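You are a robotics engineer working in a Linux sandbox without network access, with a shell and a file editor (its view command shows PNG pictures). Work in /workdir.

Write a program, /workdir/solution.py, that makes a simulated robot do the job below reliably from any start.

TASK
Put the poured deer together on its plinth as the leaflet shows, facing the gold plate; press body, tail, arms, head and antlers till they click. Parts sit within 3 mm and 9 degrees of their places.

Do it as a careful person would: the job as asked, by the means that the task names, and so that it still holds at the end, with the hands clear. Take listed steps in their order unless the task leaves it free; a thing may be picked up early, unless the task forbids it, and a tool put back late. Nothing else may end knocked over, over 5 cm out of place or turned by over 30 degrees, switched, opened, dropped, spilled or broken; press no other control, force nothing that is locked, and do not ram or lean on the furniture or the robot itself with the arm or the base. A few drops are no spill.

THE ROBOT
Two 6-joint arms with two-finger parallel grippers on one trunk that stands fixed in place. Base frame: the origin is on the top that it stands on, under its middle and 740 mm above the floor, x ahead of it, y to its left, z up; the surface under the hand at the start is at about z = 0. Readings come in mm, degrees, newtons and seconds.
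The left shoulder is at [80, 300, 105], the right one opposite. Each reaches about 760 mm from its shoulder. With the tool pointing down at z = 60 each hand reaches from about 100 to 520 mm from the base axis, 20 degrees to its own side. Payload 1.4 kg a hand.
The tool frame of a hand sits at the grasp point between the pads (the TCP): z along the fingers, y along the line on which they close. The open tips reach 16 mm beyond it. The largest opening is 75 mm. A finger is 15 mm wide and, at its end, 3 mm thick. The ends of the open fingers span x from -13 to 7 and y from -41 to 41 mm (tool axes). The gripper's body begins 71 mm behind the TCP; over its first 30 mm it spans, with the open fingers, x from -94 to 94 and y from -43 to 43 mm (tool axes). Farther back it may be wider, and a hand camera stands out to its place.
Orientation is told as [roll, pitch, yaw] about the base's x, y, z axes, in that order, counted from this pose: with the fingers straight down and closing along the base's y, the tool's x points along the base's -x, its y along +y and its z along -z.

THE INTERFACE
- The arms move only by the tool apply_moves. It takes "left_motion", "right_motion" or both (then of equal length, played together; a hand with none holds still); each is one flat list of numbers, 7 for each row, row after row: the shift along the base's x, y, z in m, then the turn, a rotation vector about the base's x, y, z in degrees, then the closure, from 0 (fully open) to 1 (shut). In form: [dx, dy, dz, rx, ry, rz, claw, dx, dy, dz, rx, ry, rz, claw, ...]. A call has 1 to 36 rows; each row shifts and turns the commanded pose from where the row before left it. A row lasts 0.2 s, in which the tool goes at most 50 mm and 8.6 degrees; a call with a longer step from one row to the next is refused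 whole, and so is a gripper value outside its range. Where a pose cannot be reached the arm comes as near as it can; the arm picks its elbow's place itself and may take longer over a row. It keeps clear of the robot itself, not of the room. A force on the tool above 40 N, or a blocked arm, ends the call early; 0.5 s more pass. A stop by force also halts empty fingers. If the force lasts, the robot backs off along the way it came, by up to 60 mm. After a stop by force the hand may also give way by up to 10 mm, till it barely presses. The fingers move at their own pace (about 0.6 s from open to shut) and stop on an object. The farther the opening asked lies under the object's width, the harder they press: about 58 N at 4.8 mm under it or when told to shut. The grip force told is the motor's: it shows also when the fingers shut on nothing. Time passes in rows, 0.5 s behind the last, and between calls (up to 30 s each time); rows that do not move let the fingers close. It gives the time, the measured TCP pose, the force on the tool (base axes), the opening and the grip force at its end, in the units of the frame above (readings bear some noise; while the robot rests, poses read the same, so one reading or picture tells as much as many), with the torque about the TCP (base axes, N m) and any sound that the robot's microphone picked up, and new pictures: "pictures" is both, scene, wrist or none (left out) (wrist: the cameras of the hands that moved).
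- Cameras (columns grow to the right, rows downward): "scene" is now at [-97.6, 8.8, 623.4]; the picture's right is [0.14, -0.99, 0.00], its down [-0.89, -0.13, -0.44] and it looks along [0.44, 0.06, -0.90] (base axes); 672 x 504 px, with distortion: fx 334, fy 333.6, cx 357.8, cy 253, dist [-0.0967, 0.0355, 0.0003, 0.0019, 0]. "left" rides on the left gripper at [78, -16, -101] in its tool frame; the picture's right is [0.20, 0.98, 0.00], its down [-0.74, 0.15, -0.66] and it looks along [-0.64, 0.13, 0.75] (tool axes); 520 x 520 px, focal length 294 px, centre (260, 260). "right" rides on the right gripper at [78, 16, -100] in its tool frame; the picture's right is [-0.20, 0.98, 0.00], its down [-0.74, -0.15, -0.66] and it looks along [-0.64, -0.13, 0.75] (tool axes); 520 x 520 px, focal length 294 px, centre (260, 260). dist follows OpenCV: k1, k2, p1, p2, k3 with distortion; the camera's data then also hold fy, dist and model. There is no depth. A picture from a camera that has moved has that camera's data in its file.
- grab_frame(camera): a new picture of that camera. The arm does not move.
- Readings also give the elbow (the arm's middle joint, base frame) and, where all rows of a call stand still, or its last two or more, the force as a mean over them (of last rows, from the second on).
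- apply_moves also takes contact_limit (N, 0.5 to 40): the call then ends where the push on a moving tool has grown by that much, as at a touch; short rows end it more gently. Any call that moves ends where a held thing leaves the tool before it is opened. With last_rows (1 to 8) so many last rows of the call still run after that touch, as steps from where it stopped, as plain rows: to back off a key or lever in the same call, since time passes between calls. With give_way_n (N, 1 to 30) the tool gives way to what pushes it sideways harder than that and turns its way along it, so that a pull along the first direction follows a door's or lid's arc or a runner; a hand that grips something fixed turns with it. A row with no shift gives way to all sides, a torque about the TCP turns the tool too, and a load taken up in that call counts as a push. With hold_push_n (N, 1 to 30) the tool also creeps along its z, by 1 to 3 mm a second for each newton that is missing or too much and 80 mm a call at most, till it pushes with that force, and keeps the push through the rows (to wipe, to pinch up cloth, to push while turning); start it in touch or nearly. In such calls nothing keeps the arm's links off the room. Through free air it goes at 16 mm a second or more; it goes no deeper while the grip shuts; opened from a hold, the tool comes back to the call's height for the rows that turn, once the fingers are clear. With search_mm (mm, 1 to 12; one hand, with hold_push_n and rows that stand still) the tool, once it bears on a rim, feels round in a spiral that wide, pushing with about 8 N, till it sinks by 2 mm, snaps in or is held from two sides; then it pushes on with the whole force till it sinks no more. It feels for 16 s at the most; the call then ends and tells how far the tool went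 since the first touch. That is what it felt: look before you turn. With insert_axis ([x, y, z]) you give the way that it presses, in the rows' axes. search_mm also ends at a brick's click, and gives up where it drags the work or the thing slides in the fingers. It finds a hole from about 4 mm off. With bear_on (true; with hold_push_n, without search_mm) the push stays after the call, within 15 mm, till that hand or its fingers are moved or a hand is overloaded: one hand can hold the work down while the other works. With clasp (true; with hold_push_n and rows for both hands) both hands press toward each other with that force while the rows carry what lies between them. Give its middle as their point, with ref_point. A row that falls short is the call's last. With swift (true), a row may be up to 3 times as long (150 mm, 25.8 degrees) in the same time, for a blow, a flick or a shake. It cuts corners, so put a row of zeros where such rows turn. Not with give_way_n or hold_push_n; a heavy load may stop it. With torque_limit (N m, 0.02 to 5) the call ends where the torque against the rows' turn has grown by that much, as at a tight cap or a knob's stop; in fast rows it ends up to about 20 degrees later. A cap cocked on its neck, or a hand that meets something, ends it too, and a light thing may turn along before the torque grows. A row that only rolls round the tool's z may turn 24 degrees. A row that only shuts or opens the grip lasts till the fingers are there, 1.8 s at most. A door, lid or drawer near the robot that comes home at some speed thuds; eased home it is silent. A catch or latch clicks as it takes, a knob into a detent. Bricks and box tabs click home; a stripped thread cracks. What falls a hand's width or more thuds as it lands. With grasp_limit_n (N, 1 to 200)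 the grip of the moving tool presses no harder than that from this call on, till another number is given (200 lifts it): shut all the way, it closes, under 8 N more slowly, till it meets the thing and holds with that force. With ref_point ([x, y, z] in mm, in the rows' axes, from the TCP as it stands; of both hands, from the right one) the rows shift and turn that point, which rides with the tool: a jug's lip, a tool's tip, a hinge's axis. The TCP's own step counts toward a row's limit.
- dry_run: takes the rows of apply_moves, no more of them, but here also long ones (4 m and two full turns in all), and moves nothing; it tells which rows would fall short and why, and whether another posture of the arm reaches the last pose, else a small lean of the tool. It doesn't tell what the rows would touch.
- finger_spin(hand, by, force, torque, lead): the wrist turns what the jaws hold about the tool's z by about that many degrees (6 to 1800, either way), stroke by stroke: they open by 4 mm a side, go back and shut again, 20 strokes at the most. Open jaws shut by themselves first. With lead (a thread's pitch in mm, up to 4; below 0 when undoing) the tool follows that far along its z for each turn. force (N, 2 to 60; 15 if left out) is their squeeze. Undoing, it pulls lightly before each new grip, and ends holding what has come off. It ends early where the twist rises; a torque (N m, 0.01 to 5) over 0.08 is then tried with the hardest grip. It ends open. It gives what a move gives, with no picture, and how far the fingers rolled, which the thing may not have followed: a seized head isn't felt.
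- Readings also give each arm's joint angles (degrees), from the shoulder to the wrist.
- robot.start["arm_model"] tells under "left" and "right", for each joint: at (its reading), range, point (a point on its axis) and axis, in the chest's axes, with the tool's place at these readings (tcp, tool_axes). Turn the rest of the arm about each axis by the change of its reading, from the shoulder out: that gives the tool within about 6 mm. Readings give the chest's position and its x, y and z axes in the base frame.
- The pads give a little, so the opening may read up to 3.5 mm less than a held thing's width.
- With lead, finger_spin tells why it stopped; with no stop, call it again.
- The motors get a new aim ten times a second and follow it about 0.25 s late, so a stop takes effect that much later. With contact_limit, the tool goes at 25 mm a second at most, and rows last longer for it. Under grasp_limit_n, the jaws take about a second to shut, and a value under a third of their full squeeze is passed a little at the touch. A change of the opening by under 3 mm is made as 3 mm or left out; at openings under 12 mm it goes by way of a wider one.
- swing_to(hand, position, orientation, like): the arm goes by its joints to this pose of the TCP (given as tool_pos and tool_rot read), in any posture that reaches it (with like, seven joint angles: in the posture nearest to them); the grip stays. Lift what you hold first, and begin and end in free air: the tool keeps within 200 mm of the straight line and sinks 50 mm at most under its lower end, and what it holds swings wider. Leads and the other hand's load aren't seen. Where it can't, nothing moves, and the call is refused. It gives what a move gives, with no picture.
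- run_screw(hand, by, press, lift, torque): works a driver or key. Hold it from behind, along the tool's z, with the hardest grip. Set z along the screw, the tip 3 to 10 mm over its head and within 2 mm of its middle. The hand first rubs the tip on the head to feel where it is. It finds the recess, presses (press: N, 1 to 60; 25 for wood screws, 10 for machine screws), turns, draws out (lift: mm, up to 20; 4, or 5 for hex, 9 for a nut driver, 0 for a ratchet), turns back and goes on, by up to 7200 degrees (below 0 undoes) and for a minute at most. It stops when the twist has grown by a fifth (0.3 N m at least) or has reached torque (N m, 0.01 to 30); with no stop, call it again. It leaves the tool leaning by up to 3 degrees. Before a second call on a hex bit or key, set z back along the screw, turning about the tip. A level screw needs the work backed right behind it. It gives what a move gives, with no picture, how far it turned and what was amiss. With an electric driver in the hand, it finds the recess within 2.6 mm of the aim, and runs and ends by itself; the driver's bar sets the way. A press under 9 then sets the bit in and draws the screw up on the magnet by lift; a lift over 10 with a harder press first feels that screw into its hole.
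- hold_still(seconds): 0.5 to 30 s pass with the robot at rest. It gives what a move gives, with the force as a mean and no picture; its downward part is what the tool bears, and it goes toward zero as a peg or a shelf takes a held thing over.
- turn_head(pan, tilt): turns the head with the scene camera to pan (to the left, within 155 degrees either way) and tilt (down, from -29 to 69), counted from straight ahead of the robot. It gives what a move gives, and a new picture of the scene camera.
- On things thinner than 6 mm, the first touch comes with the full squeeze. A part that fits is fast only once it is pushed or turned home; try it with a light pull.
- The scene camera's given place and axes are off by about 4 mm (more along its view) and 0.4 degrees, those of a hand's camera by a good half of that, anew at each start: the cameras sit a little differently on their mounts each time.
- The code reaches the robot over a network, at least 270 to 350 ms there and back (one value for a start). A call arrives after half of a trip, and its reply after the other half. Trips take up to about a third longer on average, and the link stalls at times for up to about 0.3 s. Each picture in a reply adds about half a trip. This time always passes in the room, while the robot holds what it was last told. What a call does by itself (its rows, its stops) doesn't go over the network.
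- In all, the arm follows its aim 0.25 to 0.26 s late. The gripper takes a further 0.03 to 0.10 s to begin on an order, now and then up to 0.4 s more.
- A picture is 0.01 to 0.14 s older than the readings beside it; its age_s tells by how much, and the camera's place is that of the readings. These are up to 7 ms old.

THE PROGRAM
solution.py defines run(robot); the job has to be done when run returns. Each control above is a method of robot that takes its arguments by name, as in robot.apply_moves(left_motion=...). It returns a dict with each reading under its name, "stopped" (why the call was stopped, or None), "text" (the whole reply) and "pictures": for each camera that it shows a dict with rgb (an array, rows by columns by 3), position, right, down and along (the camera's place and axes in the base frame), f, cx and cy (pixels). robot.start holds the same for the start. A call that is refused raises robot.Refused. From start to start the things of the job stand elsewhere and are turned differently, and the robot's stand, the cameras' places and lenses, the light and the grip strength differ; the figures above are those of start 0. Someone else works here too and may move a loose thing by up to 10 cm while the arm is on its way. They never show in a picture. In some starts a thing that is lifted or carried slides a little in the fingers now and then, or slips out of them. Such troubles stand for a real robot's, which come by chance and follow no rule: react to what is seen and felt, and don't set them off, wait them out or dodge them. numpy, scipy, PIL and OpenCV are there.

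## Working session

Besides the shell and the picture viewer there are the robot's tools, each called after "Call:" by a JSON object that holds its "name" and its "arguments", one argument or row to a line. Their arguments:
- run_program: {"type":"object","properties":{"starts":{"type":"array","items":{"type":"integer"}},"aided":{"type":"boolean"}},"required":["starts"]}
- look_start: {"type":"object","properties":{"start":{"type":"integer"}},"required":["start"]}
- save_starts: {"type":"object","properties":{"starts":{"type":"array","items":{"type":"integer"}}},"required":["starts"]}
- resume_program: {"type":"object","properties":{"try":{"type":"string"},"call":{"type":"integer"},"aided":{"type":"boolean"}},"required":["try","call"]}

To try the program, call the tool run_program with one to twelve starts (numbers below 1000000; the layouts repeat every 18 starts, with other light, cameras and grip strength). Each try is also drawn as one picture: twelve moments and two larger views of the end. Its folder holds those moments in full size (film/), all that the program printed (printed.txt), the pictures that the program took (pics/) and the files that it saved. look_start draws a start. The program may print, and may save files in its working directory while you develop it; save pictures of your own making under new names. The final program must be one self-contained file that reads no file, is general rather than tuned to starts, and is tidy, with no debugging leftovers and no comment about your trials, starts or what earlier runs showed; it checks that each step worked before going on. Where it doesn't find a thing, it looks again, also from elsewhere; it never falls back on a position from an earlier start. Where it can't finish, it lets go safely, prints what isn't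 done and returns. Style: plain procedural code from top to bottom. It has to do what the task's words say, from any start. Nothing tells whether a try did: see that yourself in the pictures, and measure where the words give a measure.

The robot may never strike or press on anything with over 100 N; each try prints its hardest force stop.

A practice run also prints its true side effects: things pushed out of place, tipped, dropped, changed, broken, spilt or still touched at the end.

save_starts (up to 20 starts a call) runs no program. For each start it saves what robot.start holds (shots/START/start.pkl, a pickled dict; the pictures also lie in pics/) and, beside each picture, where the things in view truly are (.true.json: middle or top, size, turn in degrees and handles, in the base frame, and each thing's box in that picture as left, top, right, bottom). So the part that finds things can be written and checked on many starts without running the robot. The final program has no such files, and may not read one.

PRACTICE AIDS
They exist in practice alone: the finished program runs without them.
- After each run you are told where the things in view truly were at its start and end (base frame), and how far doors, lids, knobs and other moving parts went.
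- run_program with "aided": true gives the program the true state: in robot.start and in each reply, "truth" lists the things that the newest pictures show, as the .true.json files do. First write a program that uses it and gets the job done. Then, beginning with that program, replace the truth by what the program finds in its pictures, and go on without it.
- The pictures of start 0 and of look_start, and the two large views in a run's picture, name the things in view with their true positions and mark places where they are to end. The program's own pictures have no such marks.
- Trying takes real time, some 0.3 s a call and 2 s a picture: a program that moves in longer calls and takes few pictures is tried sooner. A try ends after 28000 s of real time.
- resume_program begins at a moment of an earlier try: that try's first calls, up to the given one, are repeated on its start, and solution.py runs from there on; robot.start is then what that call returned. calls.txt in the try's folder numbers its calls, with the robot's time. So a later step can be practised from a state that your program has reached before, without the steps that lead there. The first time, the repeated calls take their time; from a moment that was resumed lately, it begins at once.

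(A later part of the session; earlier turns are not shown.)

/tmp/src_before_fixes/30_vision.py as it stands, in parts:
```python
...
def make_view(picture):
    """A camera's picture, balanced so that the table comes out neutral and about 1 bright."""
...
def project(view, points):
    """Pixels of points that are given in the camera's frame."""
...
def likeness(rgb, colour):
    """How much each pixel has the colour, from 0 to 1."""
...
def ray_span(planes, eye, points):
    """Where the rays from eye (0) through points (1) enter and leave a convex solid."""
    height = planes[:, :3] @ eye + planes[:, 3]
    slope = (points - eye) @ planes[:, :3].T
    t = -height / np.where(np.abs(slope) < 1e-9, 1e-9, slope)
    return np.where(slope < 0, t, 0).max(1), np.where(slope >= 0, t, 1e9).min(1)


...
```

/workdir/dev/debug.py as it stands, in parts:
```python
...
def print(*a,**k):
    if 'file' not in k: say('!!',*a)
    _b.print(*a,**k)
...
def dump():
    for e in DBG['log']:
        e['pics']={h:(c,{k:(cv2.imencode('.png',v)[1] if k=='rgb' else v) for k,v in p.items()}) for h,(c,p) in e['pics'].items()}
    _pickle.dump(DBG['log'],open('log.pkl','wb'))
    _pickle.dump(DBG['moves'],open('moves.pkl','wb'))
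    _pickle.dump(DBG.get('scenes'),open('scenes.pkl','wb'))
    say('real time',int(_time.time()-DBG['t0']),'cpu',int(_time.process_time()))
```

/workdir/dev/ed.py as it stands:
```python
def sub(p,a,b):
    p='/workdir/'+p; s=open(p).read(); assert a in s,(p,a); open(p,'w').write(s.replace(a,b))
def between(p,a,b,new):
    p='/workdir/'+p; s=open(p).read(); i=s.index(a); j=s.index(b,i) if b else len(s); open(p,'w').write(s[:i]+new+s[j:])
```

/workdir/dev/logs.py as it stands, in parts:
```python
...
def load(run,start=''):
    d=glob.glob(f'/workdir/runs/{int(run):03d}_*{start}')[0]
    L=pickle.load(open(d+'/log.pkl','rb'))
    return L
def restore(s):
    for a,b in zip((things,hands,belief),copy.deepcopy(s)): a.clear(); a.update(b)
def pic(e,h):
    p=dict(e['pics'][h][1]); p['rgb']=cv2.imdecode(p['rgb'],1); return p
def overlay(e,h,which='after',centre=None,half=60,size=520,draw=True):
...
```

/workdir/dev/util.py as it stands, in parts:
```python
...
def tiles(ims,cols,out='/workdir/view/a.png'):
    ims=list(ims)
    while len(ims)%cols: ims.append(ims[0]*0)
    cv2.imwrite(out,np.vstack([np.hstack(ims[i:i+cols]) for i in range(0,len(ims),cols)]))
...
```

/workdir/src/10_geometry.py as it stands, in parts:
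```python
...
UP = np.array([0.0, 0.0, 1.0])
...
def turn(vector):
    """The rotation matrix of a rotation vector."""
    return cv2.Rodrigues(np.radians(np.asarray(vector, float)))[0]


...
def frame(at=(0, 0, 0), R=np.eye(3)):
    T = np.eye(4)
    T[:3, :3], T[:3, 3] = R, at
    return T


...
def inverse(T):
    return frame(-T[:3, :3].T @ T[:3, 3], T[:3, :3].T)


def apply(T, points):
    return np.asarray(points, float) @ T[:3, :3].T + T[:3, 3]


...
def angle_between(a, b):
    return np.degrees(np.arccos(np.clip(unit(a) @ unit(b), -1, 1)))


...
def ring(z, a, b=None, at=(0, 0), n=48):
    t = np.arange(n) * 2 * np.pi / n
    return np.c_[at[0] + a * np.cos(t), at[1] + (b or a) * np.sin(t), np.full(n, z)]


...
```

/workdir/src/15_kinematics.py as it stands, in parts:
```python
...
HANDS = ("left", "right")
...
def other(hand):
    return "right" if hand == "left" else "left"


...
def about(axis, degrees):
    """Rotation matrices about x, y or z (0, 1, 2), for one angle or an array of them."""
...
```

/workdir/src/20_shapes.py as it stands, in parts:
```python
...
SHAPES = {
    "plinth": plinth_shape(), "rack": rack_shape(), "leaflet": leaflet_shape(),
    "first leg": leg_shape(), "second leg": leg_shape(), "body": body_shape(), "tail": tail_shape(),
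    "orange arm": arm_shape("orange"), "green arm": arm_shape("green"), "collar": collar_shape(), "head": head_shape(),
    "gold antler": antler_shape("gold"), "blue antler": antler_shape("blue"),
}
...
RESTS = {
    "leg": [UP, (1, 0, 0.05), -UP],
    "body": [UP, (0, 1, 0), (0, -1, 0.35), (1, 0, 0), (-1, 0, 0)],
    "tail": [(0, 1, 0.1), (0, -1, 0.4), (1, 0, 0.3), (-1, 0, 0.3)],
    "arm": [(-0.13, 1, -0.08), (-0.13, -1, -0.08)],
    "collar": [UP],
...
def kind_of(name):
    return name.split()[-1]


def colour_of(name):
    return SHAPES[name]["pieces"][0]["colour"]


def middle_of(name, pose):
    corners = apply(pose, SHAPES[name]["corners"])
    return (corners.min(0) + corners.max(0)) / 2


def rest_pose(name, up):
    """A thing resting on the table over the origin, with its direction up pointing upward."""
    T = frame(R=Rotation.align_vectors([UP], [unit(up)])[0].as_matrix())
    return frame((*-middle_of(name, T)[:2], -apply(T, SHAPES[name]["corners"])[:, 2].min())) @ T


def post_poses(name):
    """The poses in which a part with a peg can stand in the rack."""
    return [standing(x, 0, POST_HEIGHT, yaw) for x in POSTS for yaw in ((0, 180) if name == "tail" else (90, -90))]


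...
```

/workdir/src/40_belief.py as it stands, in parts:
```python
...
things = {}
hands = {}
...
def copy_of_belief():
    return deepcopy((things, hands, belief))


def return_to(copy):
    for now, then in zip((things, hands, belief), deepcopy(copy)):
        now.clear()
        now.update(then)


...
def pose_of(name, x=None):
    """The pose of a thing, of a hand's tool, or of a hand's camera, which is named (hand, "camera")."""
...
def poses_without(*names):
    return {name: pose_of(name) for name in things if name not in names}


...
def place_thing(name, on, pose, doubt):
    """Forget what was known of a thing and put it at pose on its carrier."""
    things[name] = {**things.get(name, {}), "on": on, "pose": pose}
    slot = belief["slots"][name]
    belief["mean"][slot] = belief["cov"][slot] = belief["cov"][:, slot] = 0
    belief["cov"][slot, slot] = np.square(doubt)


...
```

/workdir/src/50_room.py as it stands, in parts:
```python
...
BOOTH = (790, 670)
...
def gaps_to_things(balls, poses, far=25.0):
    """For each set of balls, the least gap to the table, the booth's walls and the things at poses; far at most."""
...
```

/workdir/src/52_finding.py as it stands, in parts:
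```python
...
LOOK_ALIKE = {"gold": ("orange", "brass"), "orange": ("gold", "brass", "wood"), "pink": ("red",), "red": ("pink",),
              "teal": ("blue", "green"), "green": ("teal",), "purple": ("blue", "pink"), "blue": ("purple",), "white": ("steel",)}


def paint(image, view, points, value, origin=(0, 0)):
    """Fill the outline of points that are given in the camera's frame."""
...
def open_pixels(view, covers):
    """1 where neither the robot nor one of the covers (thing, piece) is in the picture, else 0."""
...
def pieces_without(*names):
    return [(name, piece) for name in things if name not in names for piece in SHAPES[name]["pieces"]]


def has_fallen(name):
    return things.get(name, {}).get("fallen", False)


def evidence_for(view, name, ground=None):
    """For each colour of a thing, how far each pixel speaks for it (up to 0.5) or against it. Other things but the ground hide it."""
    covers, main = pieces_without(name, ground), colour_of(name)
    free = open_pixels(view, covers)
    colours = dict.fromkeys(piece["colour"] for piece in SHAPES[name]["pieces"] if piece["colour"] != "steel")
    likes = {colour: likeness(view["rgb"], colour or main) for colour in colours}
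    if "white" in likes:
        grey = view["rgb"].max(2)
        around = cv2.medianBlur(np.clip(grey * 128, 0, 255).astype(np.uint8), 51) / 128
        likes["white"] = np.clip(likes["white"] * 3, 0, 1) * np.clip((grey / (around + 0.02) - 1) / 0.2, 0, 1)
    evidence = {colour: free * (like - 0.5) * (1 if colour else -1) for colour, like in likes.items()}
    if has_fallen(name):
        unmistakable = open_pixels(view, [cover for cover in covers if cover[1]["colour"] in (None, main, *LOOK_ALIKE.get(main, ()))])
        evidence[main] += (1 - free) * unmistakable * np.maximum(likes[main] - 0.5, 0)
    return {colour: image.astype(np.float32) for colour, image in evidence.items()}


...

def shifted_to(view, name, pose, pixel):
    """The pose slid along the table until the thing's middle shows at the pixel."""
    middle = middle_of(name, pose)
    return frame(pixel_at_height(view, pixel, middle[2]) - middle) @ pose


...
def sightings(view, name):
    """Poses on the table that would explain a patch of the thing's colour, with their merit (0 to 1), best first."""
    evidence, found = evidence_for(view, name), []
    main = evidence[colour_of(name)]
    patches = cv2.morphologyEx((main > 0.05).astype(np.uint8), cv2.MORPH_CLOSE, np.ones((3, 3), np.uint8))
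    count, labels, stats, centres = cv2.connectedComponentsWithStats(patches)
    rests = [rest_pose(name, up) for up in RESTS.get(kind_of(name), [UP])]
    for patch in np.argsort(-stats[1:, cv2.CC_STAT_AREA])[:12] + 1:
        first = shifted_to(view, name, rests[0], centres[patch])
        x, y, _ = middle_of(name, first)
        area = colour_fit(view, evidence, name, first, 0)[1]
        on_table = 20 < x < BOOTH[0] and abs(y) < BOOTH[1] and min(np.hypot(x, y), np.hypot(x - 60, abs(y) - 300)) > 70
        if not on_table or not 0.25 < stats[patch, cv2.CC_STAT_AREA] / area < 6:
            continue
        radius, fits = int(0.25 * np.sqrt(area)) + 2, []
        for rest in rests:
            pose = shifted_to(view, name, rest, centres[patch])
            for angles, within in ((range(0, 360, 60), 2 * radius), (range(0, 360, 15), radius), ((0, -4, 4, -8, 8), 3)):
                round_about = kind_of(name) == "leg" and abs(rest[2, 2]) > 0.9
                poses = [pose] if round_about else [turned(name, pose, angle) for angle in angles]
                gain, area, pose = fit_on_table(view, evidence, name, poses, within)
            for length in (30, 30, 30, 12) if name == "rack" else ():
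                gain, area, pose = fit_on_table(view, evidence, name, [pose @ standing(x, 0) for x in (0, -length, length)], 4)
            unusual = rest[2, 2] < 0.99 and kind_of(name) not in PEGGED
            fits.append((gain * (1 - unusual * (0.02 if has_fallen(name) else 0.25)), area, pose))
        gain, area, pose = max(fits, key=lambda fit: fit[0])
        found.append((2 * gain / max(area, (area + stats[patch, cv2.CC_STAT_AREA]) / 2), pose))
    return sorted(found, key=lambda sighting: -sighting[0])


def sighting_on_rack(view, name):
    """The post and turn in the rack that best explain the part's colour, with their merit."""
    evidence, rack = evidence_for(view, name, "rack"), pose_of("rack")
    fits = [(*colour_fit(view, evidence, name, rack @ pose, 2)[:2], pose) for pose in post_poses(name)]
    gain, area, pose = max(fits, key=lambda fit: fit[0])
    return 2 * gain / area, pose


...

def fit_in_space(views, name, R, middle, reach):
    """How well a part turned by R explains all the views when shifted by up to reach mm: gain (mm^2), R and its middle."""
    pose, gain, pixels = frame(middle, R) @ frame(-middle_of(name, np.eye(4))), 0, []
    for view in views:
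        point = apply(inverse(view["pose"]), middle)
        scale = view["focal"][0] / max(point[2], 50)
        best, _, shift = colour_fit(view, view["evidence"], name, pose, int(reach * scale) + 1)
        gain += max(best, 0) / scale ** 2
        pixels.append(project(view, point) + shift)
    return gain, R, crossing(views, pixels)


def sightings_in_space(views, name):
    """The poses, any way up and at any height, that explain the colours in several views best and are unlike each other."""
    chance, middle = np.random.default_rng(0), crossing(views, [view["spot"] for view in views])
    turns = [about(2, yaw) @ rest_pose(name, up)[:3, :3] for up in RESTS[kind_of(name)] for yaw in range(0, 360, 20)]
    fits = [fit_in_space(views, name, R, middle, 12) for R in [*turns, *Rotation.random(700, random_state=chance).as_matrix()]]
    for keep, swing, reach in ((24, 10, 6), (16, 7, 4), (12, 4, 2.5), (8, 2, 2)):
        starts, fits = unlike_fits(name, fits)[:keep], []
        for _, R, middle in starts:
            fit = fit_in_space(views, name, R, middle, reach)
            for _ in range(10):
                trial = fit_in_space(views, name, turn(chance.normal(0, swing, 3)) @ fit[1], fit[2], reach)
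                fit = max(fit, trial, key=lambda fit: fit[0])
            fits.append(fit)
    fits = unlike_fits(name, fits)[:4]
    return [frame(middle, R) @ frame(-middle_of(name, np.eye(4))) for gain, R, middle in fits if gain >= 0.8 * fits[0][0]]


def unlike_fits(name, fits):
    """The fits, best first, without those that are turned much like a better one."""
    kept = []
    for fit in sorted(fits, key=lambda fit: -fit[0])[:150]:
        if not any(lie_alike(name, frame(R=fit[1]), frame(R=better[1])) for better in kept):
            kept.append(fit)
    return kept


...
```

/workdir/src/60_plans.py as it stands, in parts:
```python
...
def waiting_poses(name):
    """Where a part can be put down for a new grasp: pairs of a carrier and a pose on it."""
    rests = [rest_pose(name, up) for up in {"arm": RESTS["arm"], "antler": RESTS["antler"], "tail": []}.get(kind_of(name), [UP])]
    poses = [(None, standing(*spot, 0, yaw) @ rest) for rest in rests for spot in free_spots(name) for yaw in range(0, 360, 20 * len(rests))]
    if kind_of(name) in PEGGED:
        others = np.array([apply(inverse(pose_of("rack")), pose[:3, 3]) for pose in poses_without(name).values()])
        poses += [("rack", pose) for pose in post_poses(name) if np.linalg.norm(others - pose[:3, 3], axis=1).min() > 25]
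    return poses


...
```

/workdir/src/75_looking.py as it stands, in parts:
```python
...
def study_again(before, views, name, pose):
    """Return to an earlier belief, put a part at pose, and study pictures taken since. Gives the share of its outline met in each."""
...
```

```bash
cd /workdir && cp -r src /tmp/src_before_fallen && python - <<'E'
exec(open('/workdir/dev/ed.py').read())
p='src/52_finding.py'
between(p,'def evidence_for(','def shifted_to(','''def pixels_per_mm(view, point):
    return view["focal"][0] / max(apply(inverse(view["pose"]), point)[2], 80)


def whiteness(view, width):
    """How much each pixel stands out as part of something white that is less than width pixels wide."""
    grey = np.log(cv2.GaussianBlur(view["rgb"].min(2), (0, 0), 0.7))
    brighter = cv2.morphologyEx(grey, cv2.MORPH_TOPHAT, np.ones((int(width) | 1,) * 2, np.uint8))
    return np.clip(3 * likeness(view["rgb"] / view["rgb"].max(2, keepdims=True), "white") * 1.4, 0, 1) * np.clip(brighter / 0.12 - 0.4, 0, 1)


def edge_directions(image, faint):
    """Two pictures that tell the direction of an image's edges, whichever side is the brighter, and fade out at faint slopes."""
    down, right = np.gradient(np.atleast_3d(cv2.GaussianBlur(image, (0, 0), 1.0)), axis=(0, 1))
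    doubled = ((right + 1j * down) ** 2).mean(2)
    doubled /= np.abs(doubled) + faint ** 2
    return np.dstack([doubled.real, doubled.imag]).astype(np.float32)


def evidence_for(view, name, ground=None):
    """For each colour of a thing, how far each pixel speaks for it (up to 0.5) or against it. Other things but the ground hide it.

    For a fallen part, only what is new in the head's picture counts, and in a hand's picture its "edges" count too.
    """
    covers, main = pieces_without(name, ground), colour_of(name)
    free = open_pixels(view, covers)
    colours = dict.fromkeys(piece["colour"] for piece in SHAPES[name]["pieces"] if piece["colour"] != "steel")
    likes = {colour: likeness(view["rgb"], colour or main) for colour in colours}
    if "white" in likes:
        likes["white"] = whiteness(view, 30 * pixels_per_mm(view, pose_of(name if name in things else None)[:3, 3]))
    if has_fallen(name):
        likes[main] = likes[main] * view.get("changed", 1)
    evidence = {colour: free * (like - 0.5) * (1 if colour else -1) for colour, like in likes.items()}
    if has_fallen(name):
        unmistakable = open_pixels(view, [cover for cover in covers if cover[1]["colour"] in (None, main, *LOOK_ALIKE.get(main, ()))])
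        evidence[main] += (1 - free) * unmistakable * np.maximum(likes[main] - 0.5, 0)
    if (has_fallen(name) or main == "white") and "changed" not in view:
        evidence["edges"] = free[..., None] * edge_directions(np.log(view["rgb"]), 0.02)
    return {colour: image.astype(np.float32) for colour, image in evidence.items()}


def colour_fit(view, evidence, name, pose, radius):
    """How well a thing at pose explains the picture's colours when shifted by up to radius pixels: gain, area, shift."""
    shape, T = SHAPES[name], inverse(view["pose"]) @ pose
    corners = apply(T, shape["corners"])
    pixels = project(view, corners)
    low, high = np.floor(pixels.min(0)).astype(int) - 2, np.ceil(pixels.max(0)).astype(int) + 3
    size = np.array(view["rgb"].shape[1::-1])
    if corners[:, 2].min() < 20 or (high < 0).any() or (low > size).any() or (high - low).max() > 700:
        return -np.inf, 1, np.zeros(2)
    colours, eye = [colour for colour in evidence if colour != "edges"], inverse(T)[:3, 3]
    labels = np.zeros((high - low)[::-1], np.uint8)
    main = [piece for piece in shape["pieces"] if piece["colour"] == colours[0]]
    under, over = [], []
    for piece in shape["pieces"]:
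        if piece["colour"] in colours[1:]:
            nearest = shape["corners"][piece["index"][np.argmin(corners[piece["index"], 2])]][None]
            enter, leave = ray_span(main[0]["planes"], eye, nearest)
            (under if enter[0] < min(leave[0], 1 - 2 / np.linalg.norm(eye)) else over).append(piece)
    for piece in under + main + over:
        paint(labels, view, corners[piece["index"]], colours.index(piece["colour"]) + 1, low)
    stencils = {colour: (labels == number + 1).astype(np.float32) for number, colour in enumerate(colours)}
    if "edges" in evidence:
        worth = EDGE_WORTH * view["focal"][0] / T[2, 3]
        stencils["edges"] = np.float32(worth / 2) * edge_directions((labels > 0).astype(np.float32), 0.3)
    gain = 0
    for colour, stencil in stencils.items():
        window = cv2.warpAffine(evidence[colour], np.c_[np.eye(2), radius - low], tuple((high - low + 2 * radius).tolist()))
        gain = gain + cv2.matchTemplate(window, stencil, cv2.TM_CCORR)
    _, best, _, at = cv2.minMaxLoc(gain)
    return best, max((labels > 0).sum(), 1), np.array(at) - radius


''')
sub(p,'''"white": ("steel",)}
''','''"white": ("steel",)}
EDGE_WORTH = 4  # how many mm of the right colour beside an outline an edge along it is worth
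''')
sub(p,'on_table = 20 < x < BOOTH[0]','on_table = (-80 if has_fallen(name) else 20) < x < BOOTH[0]')
sub(p,'''def sighting_on_rack(view, name):''','''def free_posts(name):
    """The poses in which a part can stand in the posts of the rack that hold no other part."""
    others = np.array([apply(inverse(pose_of("rack")), pose[:3, 3]) for pose in poses_without(name).values()])
    return [pose for pose in post_poses(name) if np.linalg.norm(others - pose[:3, 3], axis=1).min() > 25]


def sighting_on_rack(view, name):''')
sub(p,'pose) for pose in post_poses(name)]\n    gain, area, pose','pose) for pose in free_posts(name)]\n    gain, area, pose')
sub('src/60_plans.py','''        others = np.array([apply(inverse(pose_of("rack")), pose[:3, 3]) for pose in poses_without(name).values()])
        poses += [("rack", pose) for pose in post_poses(name) if np.linalg.norm(others - pose[:3, 3], axis=1).min() > 25]
''','''        poses += [("rack", pose) for pose in free_posts(name)]
''')
sub(p,'''def fit_in_space(''','''def resting_points(name, near):
    """Points on a grid about near at which the middle of a part could lie, on the table or on other things."""
    x, y = np.meshgrid(*[np.arange(-100, 101, 4) + at for at in near[:2]])
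    points = np.concatenate([np.c_[x.ravel(), y.ravel(), np.full(x.size, z)] for z in range(4, 240, 4)])
    sizes = np.ptp(SHAPES[name]["corners"], axis=0)
    gaps = gaps_to_things(np.c_[points, np.zeros(len(points))][:, None], poses_without(name), sizes.max())
    return points[(gaps > -12) & (gaps < 0.55 * sizes.max())]


def colour_shares(view, name, points, slack):
    """For each point, how much of a part's colour shows about it, or about a point up to slack mm from it (0 to 1)."""
    scale = pixels_per_mm(view, middle_of(name, pose_of(name)))
    width = np.sort(np.ptp(SHAPES[name]["corners"], axis=0))[:2].mean() * 0.8
    shares = cv2.blur(np.maximum(2 * view["evidence"][colour_of(name)], 0), (int(width * scale) | 1,) * 2)
    shares = cv2.dilate(shares, np.ones((int(2 * slack * scale) | 1,) * 2, np.uint8))
    return map_coordinates(shares, project(view, apply(inverse(view["pose"]), points))[:, ::-1].T, order=1)


def fit_in_space(''')
sub(p,'''        scale = view["focal"][0] / max(point[2], 50)
''','''        scale = pixels_per_mm(view, middle)
''')
between(p,'def sightings_in_space(','def unlike_fits(','''def sightings_in_space(views, name, middle):
    """The poses near the point middle, any way up, that explain several views best and are unlike each other."""
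    chance = np.random.default_rng(0)
    turns = [about(2, yaw) @ rest_pose(name, up)[:3, :3] for up in RESTS[kind_of(name)] for yaw in range(0, 360, 15)]
    fits = [fit_in_space(views, name, R, middle, 12) for R in [*turns, *Rotation.random(600, random_state=chance).as_matrix()]]
    for keep, swing, reach in ((30, 10, 6), (18, 6, 4), (12, 3.5, 2.5), (8, 2, 2)):
        starts, fits = unlike_fits(name, fits)[:keep], []
        for _, R, middle in starts:
            fit = fit_in_space(views, name, R, middle, reach)
            for _ in range(10):
                trial = fit_in_space(views, name, turn(chance.normal(0, swing, 3)) @ fit[1], fit[2], reach)
                fit = max(fit, trial, key=lambda fit: fit[0])
            fits.append(fit)
    return [frame(middle, R) @ frame(-middle_of(name, np.eye(4))) for _, R, middle in unlike_fits(name, fits)[:4]]


''')
E
cat > dev/bench.py <<'E'
# pose search on stored views of fallen parts
exec(open('/workdir/dev/logs.py').read())
CASES={'t6':(6,'tail',[326,340,342,344]),'t8':(8,'tail',[319,321,323,325]),'t8b':(8,'tail',[301,307,321]),'t12':(12,'tail',[216,218,222]),'t12b':(12,'tail',[230,232,236,238]),
'13':(13,'tail',[327,329,338]),'t16':(16,'tail',[318,320,326]),'b6':(6,'body',[201,203,205,207]),'b13':(13,'body',[200,202,204]),'h13':(13,'head',[972,974,976]),'b16':(16,'body',[229,231,233]),'c6':(6,'collar',[628,630,632]),'a16':(16,'orange arm',[523,525,527])}
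_L={}
def case(k):
    s,name,calls=CASES[k]
    if s not in _L: _L.clear(); _L[s]=load(28,f'start{s}')
    es=[[e for e in _L[s] if e['call']==c][0] for c in calls]; restore(es[0]['before']); things[name]['fallen']=True
    tr=[x for e in es for x in e['truth'] if kind_of(name) in x['name']]
    t=min(tr,key=lambda x:x['centre'][2]) if name!='orange arm' else min(tr,key=lambda x:abs(x['tilt']-110))
    place_thing(name,None,frame(np.array(t['centre'],float))@frame(-middle_of(name,np.eye(4))),np.ones(6))
    before=copy_of_belief(); views=[]
    for e in es:
        h=list(e['pics'])[0]
        for kk in HANDS: hands[kk].update({a:e['before'][1][kk][a] for a in ('read','width')})
        v={**make_view(pic(e,h)),'pose':pose_of((h,'camera'))}
        v.update(hand=h,evidence=evidence_for(v,name),arms={each:{key:hands[each][key] for key in ('read','width')} for each in HANDS}); views.append(v)
    return name,es,views,before,t
def ov(es,name,half=30,size=200):
    final=copy_of_belief(); ims=[]
    for e in es:
        return_to(final); h=list(e['pics'])[0]
        for k in HANDS: hands[k].update({a:e['before'][1][k][a] for a in ('read','width')})
        ims.append(overlay({**e,'after':copy_of_belief(),'met':{name:1}},h,'after',middle_of(name,pose_of(name)),half,size))
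    return ims+[ims[0]*0]*(4-len(ims))
if __name__=='__main__':
    ims=[]; out={}
    for k in sys.argv[1:]:
        name,es,views,before,t=case(k); t0=time.time()
        P=resting_points(name,np.array(t['centre'])+(30,-20,0)); S=np.array([colour_shares(v,name,P,3) for v in views]); i=S.sum(0).argmax()
        print(k,len(P),P[i],S[:,i],t['centre'],t['tilt'],f'{time.time()-t0:.1f}s')
        trials=[]
        for pose in sightings_in_space(views,name,P[i]):
            g=fit_in_space(views,name,pose[:3,:3],middle_of(name,np.eye(4))@pose[:3,:3].T+pose[:3,3],1)[0]
            sh=study_again(before,views,name,pose); trials.append((sh.mean(),copy_of_belief()))
            print('   ',int(g),sh.round(2),'up',pose_of(name)[2,:3].round(2),'tilt',int(angle_between(pose_of(name)[:3,2],UP)),'low',apply(pose_of(name),SHAPES[name]['corners'])[:,2].min().round(1))
        return_to(max(trials,key=lambda t:t[0])[1]); print(f'   {time.time()-t0:.0f}s'); out[k]=pose_of(name)
        ims+=ov(es,name,0.8*np.ptp(SHAPES[name]['corners'],axis=0).max())
    tiles(ims,8 if len(ims)>16 else 4,f'/workdir/view/bench_{sys.argv[1]}.png'); pickle.dump(out,open(f'/tmp/bench_{sys.argv[1]}.pkl','wb'))
E
export OMP_NUM_THREADS=1 OPENBLAS_NUM_THREADS=1; (python dev/bench.py t6 t8 t8b t12 t12b 13 t16 > /tmp/o1 2>&1 &  python dev/bench.py b6 b13 h13 c6 b16 a16 > /tmp/o2 2>&1; wait); cat /tmp/o1 /tmp/o2
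```

```text
t6 17526 [320. -26.   8.] [1.   1.   0.99 0.98] [330.0, -22.0, 8.0] 90 0.1s
    1372 [0.85 0.86 0.78 0.87] up [-0.29  0.96  0.02] tilt 88 low -0.9
    1339 [0.72 0.76 0.87 0.77] up [-0.74  0.67  0.04] tilt 87 low -1.1
    1272 [0.73 0.7  0.86 0.56] up [-0.88 -0.39  0.28] tilt 73 low -2.7
    1228 [0.58 0.69 0.77 0.77] up [ 0.59 -0.76  0.26] tilt 75 low -2.2
   25s
t8 14208 [413.  30.   8.] [0.98 1.   0.99 1.  ] [407.0, 34.0, 8.0] 92 0.1s
    1401 [0.92 0.72 0.67 0.98] up [ 0.31  0.94 -0.12] tilt 96 low -0.6
    1380 [0.86 0.8  0.77 0.89] up [-0.25  0.97 -0.07] tilt 94 low -0.6
    1324 [0.95 0.7  0.66 0.96] up [-0.45 -0.88  0.15] tilt 81 low -1.6
    1337 [0.91 0.63 0.72 0.91] up [-0.35 -0.92  0.16] tilt 80 low -1.5
   22s
t8b 14307 [489. -10.  36.] [1. 1. 1.] [407.0, 34.0, 8.0] 92 0.1s
    788 [0.35 0.35 0.35] up [ 0.53 -0.81 -0.23] tilt 103 low 27.9
    794 [0.35 0.35 0.35] up [ 0.83 -0.51 -0.23] tilt 103 low 26.6
    764 [0.35 0.35 0.35] up [-0.82  0.43 -0.38] tilt 112 low 27.1
    778 [0.35 0.35 0.35] up [ 0.82  0.57 -0.06] tilt 93 low 26.4
   18s
t12 16980 [223. -27.   8.] [1.   0.95 1.  ] [225.0, -27.0, 8.0] 84 0.1s
    1050 [0.96 0.96 0.9 ] up [0.92 0.38 0.07] tilt 85 low -0.2
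    1002 [0.85 0.77 0.86] up [ 0.61  0.79 -0.1 ] tilt 95 low 0.6
    991 [0.91 0.53 0.79] up [ 0.02 -0.97  0.22] tilt 77 low 0.1
    942 [0.81 0.6  0.74] up [ 0.15  0.98 -0.15] tilt 98 low 1.3
   17s
t12b 16973 [223. -27.   8.] [1.   0.97 1.   1.  ] [225.0, -27.0, 8.0] 84 0.1s
    1384 [0.92 0.95 0.89 0.9 ] up [0.91 0.41 0.07] tilt 85 low -0.1
    1304 [0.77 0.68 0.85 0.88] up [ 0.82 -0.57  0.  ] tilt 89 low 0.6
    1294 [0.95 0.61 0.62 0.66] up [ 0.21 -0.96  0.2 ] tilt 78 low 0.0
    1260 [0.88 0.76 0.65 0.77] up [0.59 0.81 0.04] tilt 87 low 0.0
   21s
13 32548 [419. 128.   4.] [1. 1. 1.] [437.0, 96.0, 7.0] 81 0.1s
    619 [0.35 0.35 0.35] up [ 0.24 -0.77 -0.6 ] tilt 126 low 5.4
    622 [0.35 0.35 0.35] up [-0.78 -0.59 -0.21] tilt 101 low 3.7
    615 [0.35 0.35 0.35] up [-0.11 -0.99 -0.  ] tilt 90 low 4.0
    615 [0.35 0.35 0.35] up [ 0.31 -0.68  0.66] tilt 48 low 5.6
   17s
t16 25338 [414.  17.   8.] [1. 1. 1.] [416.0, 21.0, 8.0] 92 0.1s
    1143 [0.86 0.97 0.85] up [-0.47 -0.87  0.16] tilt 80 low -1.7
    1138 [0.84 0.8  0.95] up [-0.04  0.99 -0.13] tilt 97 low -0.5
    1106 [0.71 0.86 0.85] up [-0.04 -0.98  0.19] tilt 78 low -1.7
    1084 [0.76 0.8  0.88] up [ 0.61  0.78 -0.11] tilt 96 low -1.0
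   15s
b6 43142 [210. -46.  84.] [0.92 0.99 0.95 0.91] [220.0, -46.0, 97.0] 11 0.1s
    9300 [0.65 0.56 0.47 0.56] up [ 0.21  0.03 -0.98] tilt 167 low 37.2
    8728 [0.74 0.48 0.35 0.46] up [-0.19  0.01 -0.98] tilt 168 low 37.3
    8497 [0.96 0.59 0.76 0.89] up [-0.18  0.08  0.98] tilt 11 low 54.8
    8161 [0.35 0.35 0.35 0.35] up [ 0.24  0.49 -0.84] tilt 146 low 45.4
   62s
Traceback (most recent call last):
  File "/workdir/dev/bench.py", line 30, in <module>
    name,es,views,before,t=case(k); t0=time.time()
                           ~~~~^^^
  File "/workdir/dev/bench.py", line 9, in case
    es=[[e for e in _L[s] if e['call']==c][0] for c in calls]; restore(es[0]['before']); things[name]['fallen']=True
        ~~~~~~~~~~~~~~~~~~~~~~~~~~~~~~~~~~^^^
IndexError: list index out of range
```

```bash
cd /workdir && export OMP_NUM_THREADS=1 OPENBLAS_NUM_THREADS=1 && cat > /tmp/a.py <<'E'
exec(open('/workdir/dev/bench.py').read().split("if __name__")[0])
ims=[]
for k in ('t8b','13','t16'):
    name,es,views,before,t=case(k)
    for v,e in list(zip(views,es))[:2]:
        ims.append(cv2.resize(pic(e,v['hand'])['rgb'][:,:,::-1],(330,330)))
        ims.append(cv2.resize(cv2.cvtColor(((v['evidence']['white']+0.5)*255).astype(np.uint8),8),(330,330)))
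tiles(ims,4)
for s in (6,13,16):
    print(s,[e['call'] for e in load(28,f'start{s}') if e.get('fallen')])
E
python /tmp/a.py
```

```text
6 [62, 64, 66, 72, 74, 76, 201, 203, 205, 207, 209, 211, 215, 217, 219, 221, 223, 225, 233, 235, 237, 239, 241, 261, 263, 265, 267, 324, 326, 328, 330, 332, 334, 336, 340, 342, 344, 476, 478, 480, 486, 488, 490, 615, 617, 626, 628, 630, 632, 704, 706, 708, 714, 716, 718, 813, 815, 838, 840, 863, 866, 868, 870, 894, 896, 920, 922]
13 [57, 59, 61, 62, 64, 68, 70, 72, 74, 103, 105, 107, 197, 199, 202, 204, 312, 315, 317, 319, 321, 323, 327, 329, 330, 338, 340, 342, 373, 376, 378, 380, 382, 384, 386, 390, 392, 394, 397, 399, 401, 403, 405, 410, 412, 416, 418, 420, 422, 424, 426, 428, 432, 434, 436, 438, 440, 442, 447, 449, 451, 601, 603, 605, 683, 686, 688, 692, 694, 696, 795, 797, 799, 885, 887, 889, 972, 974, 976, 1072, 1075, 1077, 1162, 1164, 1166, 1188, 1190, 1192]
16 [65, 67, 69, 73, 75, 77, 97, 99, 101, 229, 231, 233, 237, 239, 241, 318, 320, 322, 324, 326, 328, 332, 334, 336, 338, 340, 342, 346, 348, 350, 353, 355, 523, 525, 527, 531, 533, 535, 813, 815, 817, 823, 825, 827, 959, 961, 963, 1028, 1030, 1032, 1152]
```

View /workdir/view/a.png

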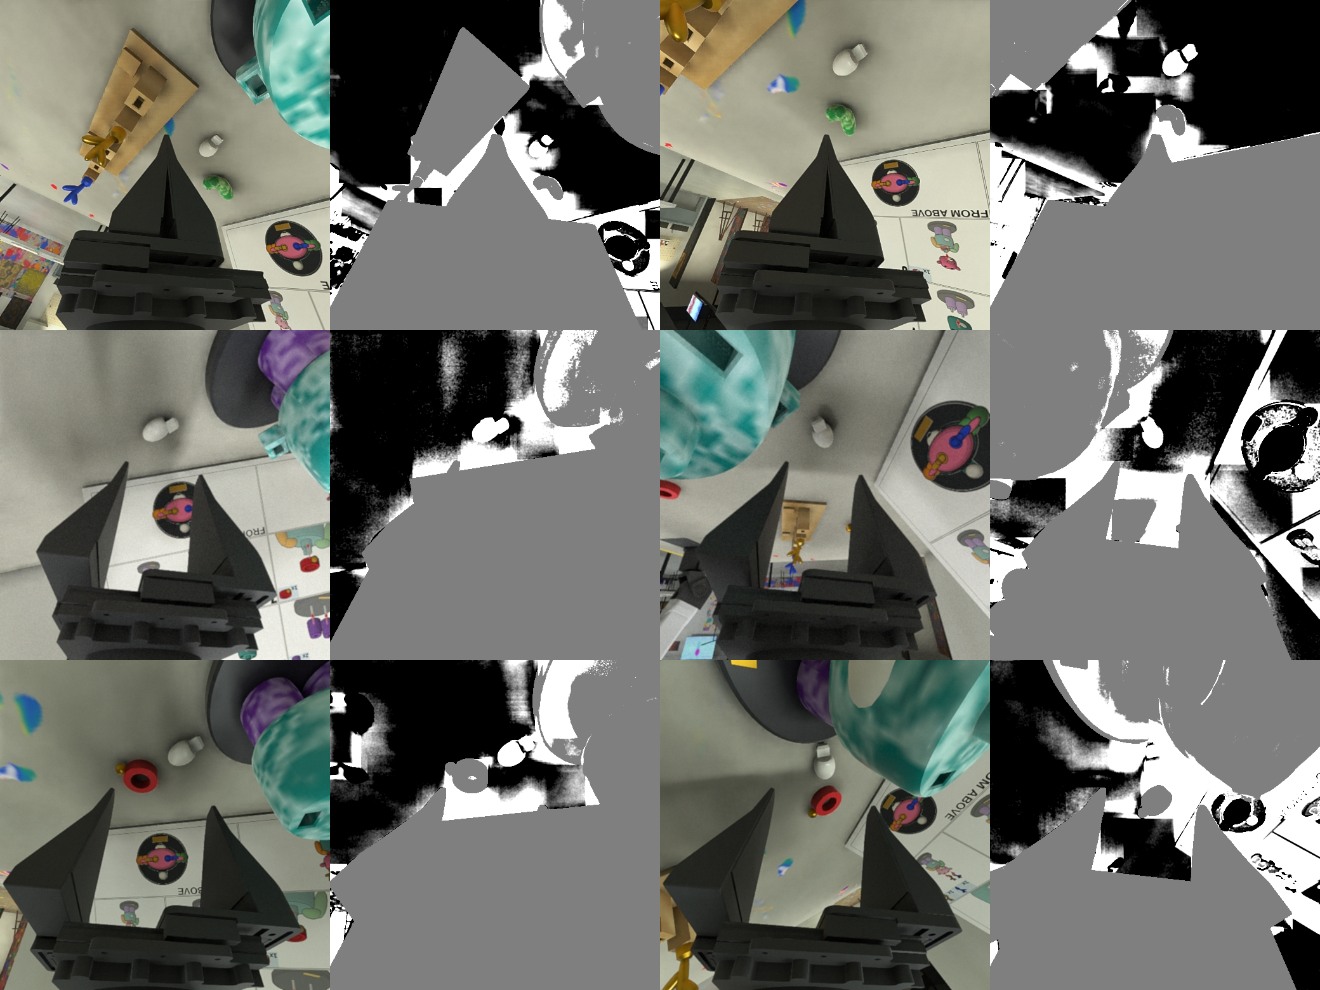

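View /workdir/view/bench_t6.png

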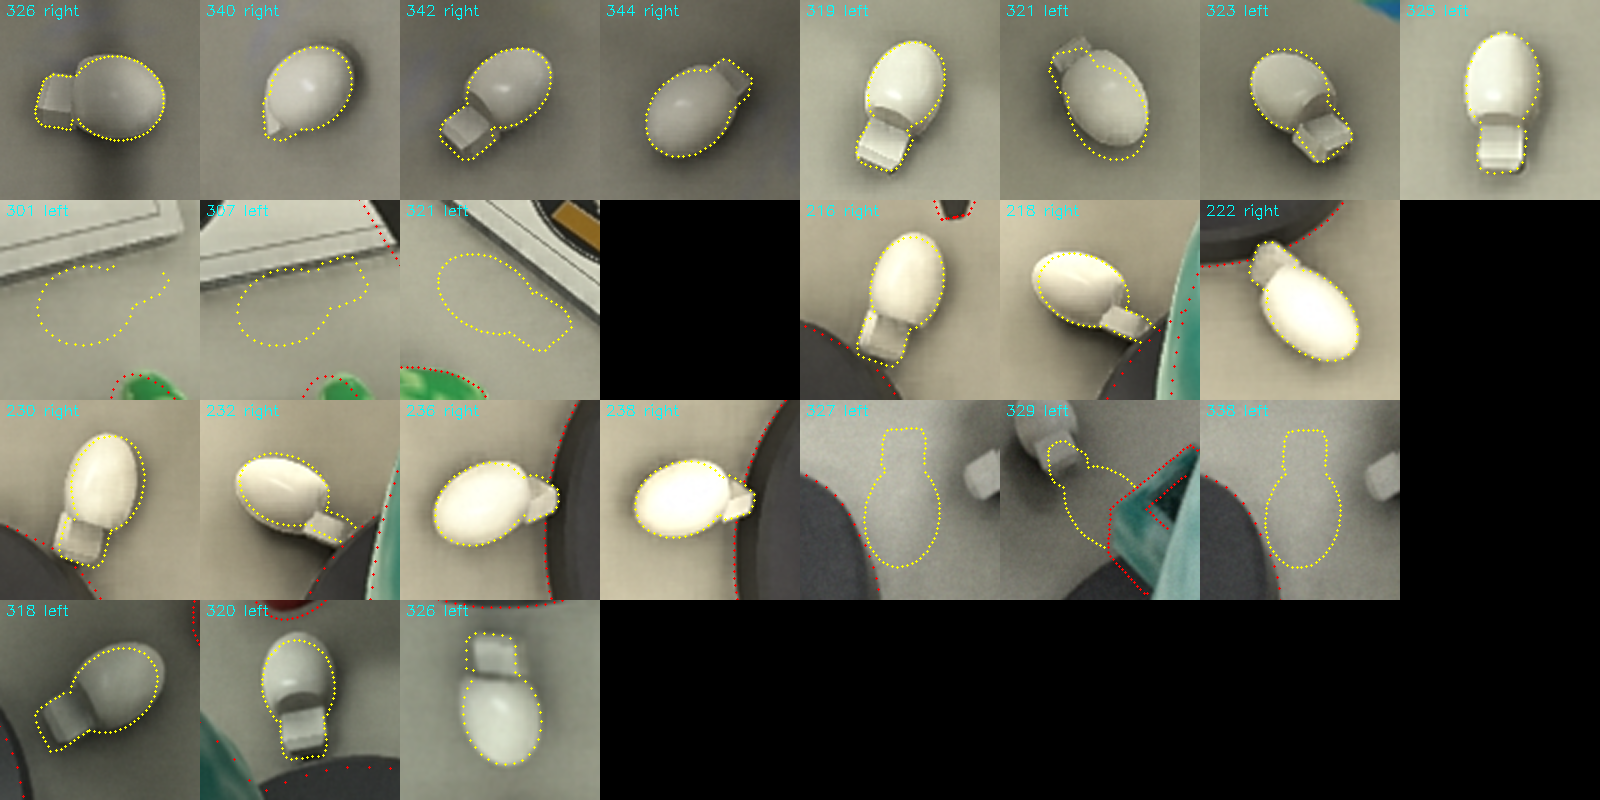

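```bash
cd /workdir && export OMP_NUM_THREADS=1 OPENBLAS_NUM_THREADS=1 && python - <<'E'
exec(open('/workdir/dev/ed.py').read())
p='src/52_finding.py'
between(p,'def whiteness(','def edge_directions(','''def whiteness(view, reach):
    """How much each pixel is part of a colourless patch that ends, all round and within reach pixels, at an edge toward darker."""
    down, right = np.gradient(np.log(cv2.GaussianBlur(view["rgb"].min(2) + 0.1, (0, 0), 1.2)))
    reach, ends = int(reach), []
    for x, y, _ in ring(0, 1, n=12):
        ray = cv2.line(np.zeros((2 * reach + 1,) * 2, np.uint8), (reach, reach), (round(reach * (1 + x)), round(reach * (1 + y))), 1)
        ends.append(cv2.dilate(np.clip(-(x * right + y * down) / 0.016 - 0.5, 0, 1), ray))
    enclosed = np.clip(2 * np.sort(ends, axis=0)[:4].mean(0) - 0.5, 0, 1)
    return enclosed * likeness(1.4 * view["rgb"] / view["rgb"].max(2, keepdims=True), "white") * (view["rgb"].max(2) > 0.5)


''')
sub(p,'whiteness(view, 30 * pixels_per_mm','whiteness(view, 24 * pixels_per_mm')
sub('dev/bench.py',"[200,202,204]","[199,202,204]")
E
cat > /tmp/a.py <<'E'
exec(open('/workdir/dev/bench.py').read().split("if __name__")[0])
ims=[]
for k in ('t8b','13','t16','t12'):
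    name,es,views,before,t=case(k)
    for v,e in list(zip(views,es))[:2]:
        ims.append(cv2.resize(pic(e,v['hand'])['rgb'][:,:,::-1],(300,300)))
        ims.append(cv2.resize(cv2.cvtColor(((v['evidence']['white']+0.5)*255).astype(np.uint8),8),(300,300)))
tiles(ims,4)
E
time python /tmp/a.py
```

```text
real	0m4.196s
user	0m3.712s
sys	0m0.466s
```

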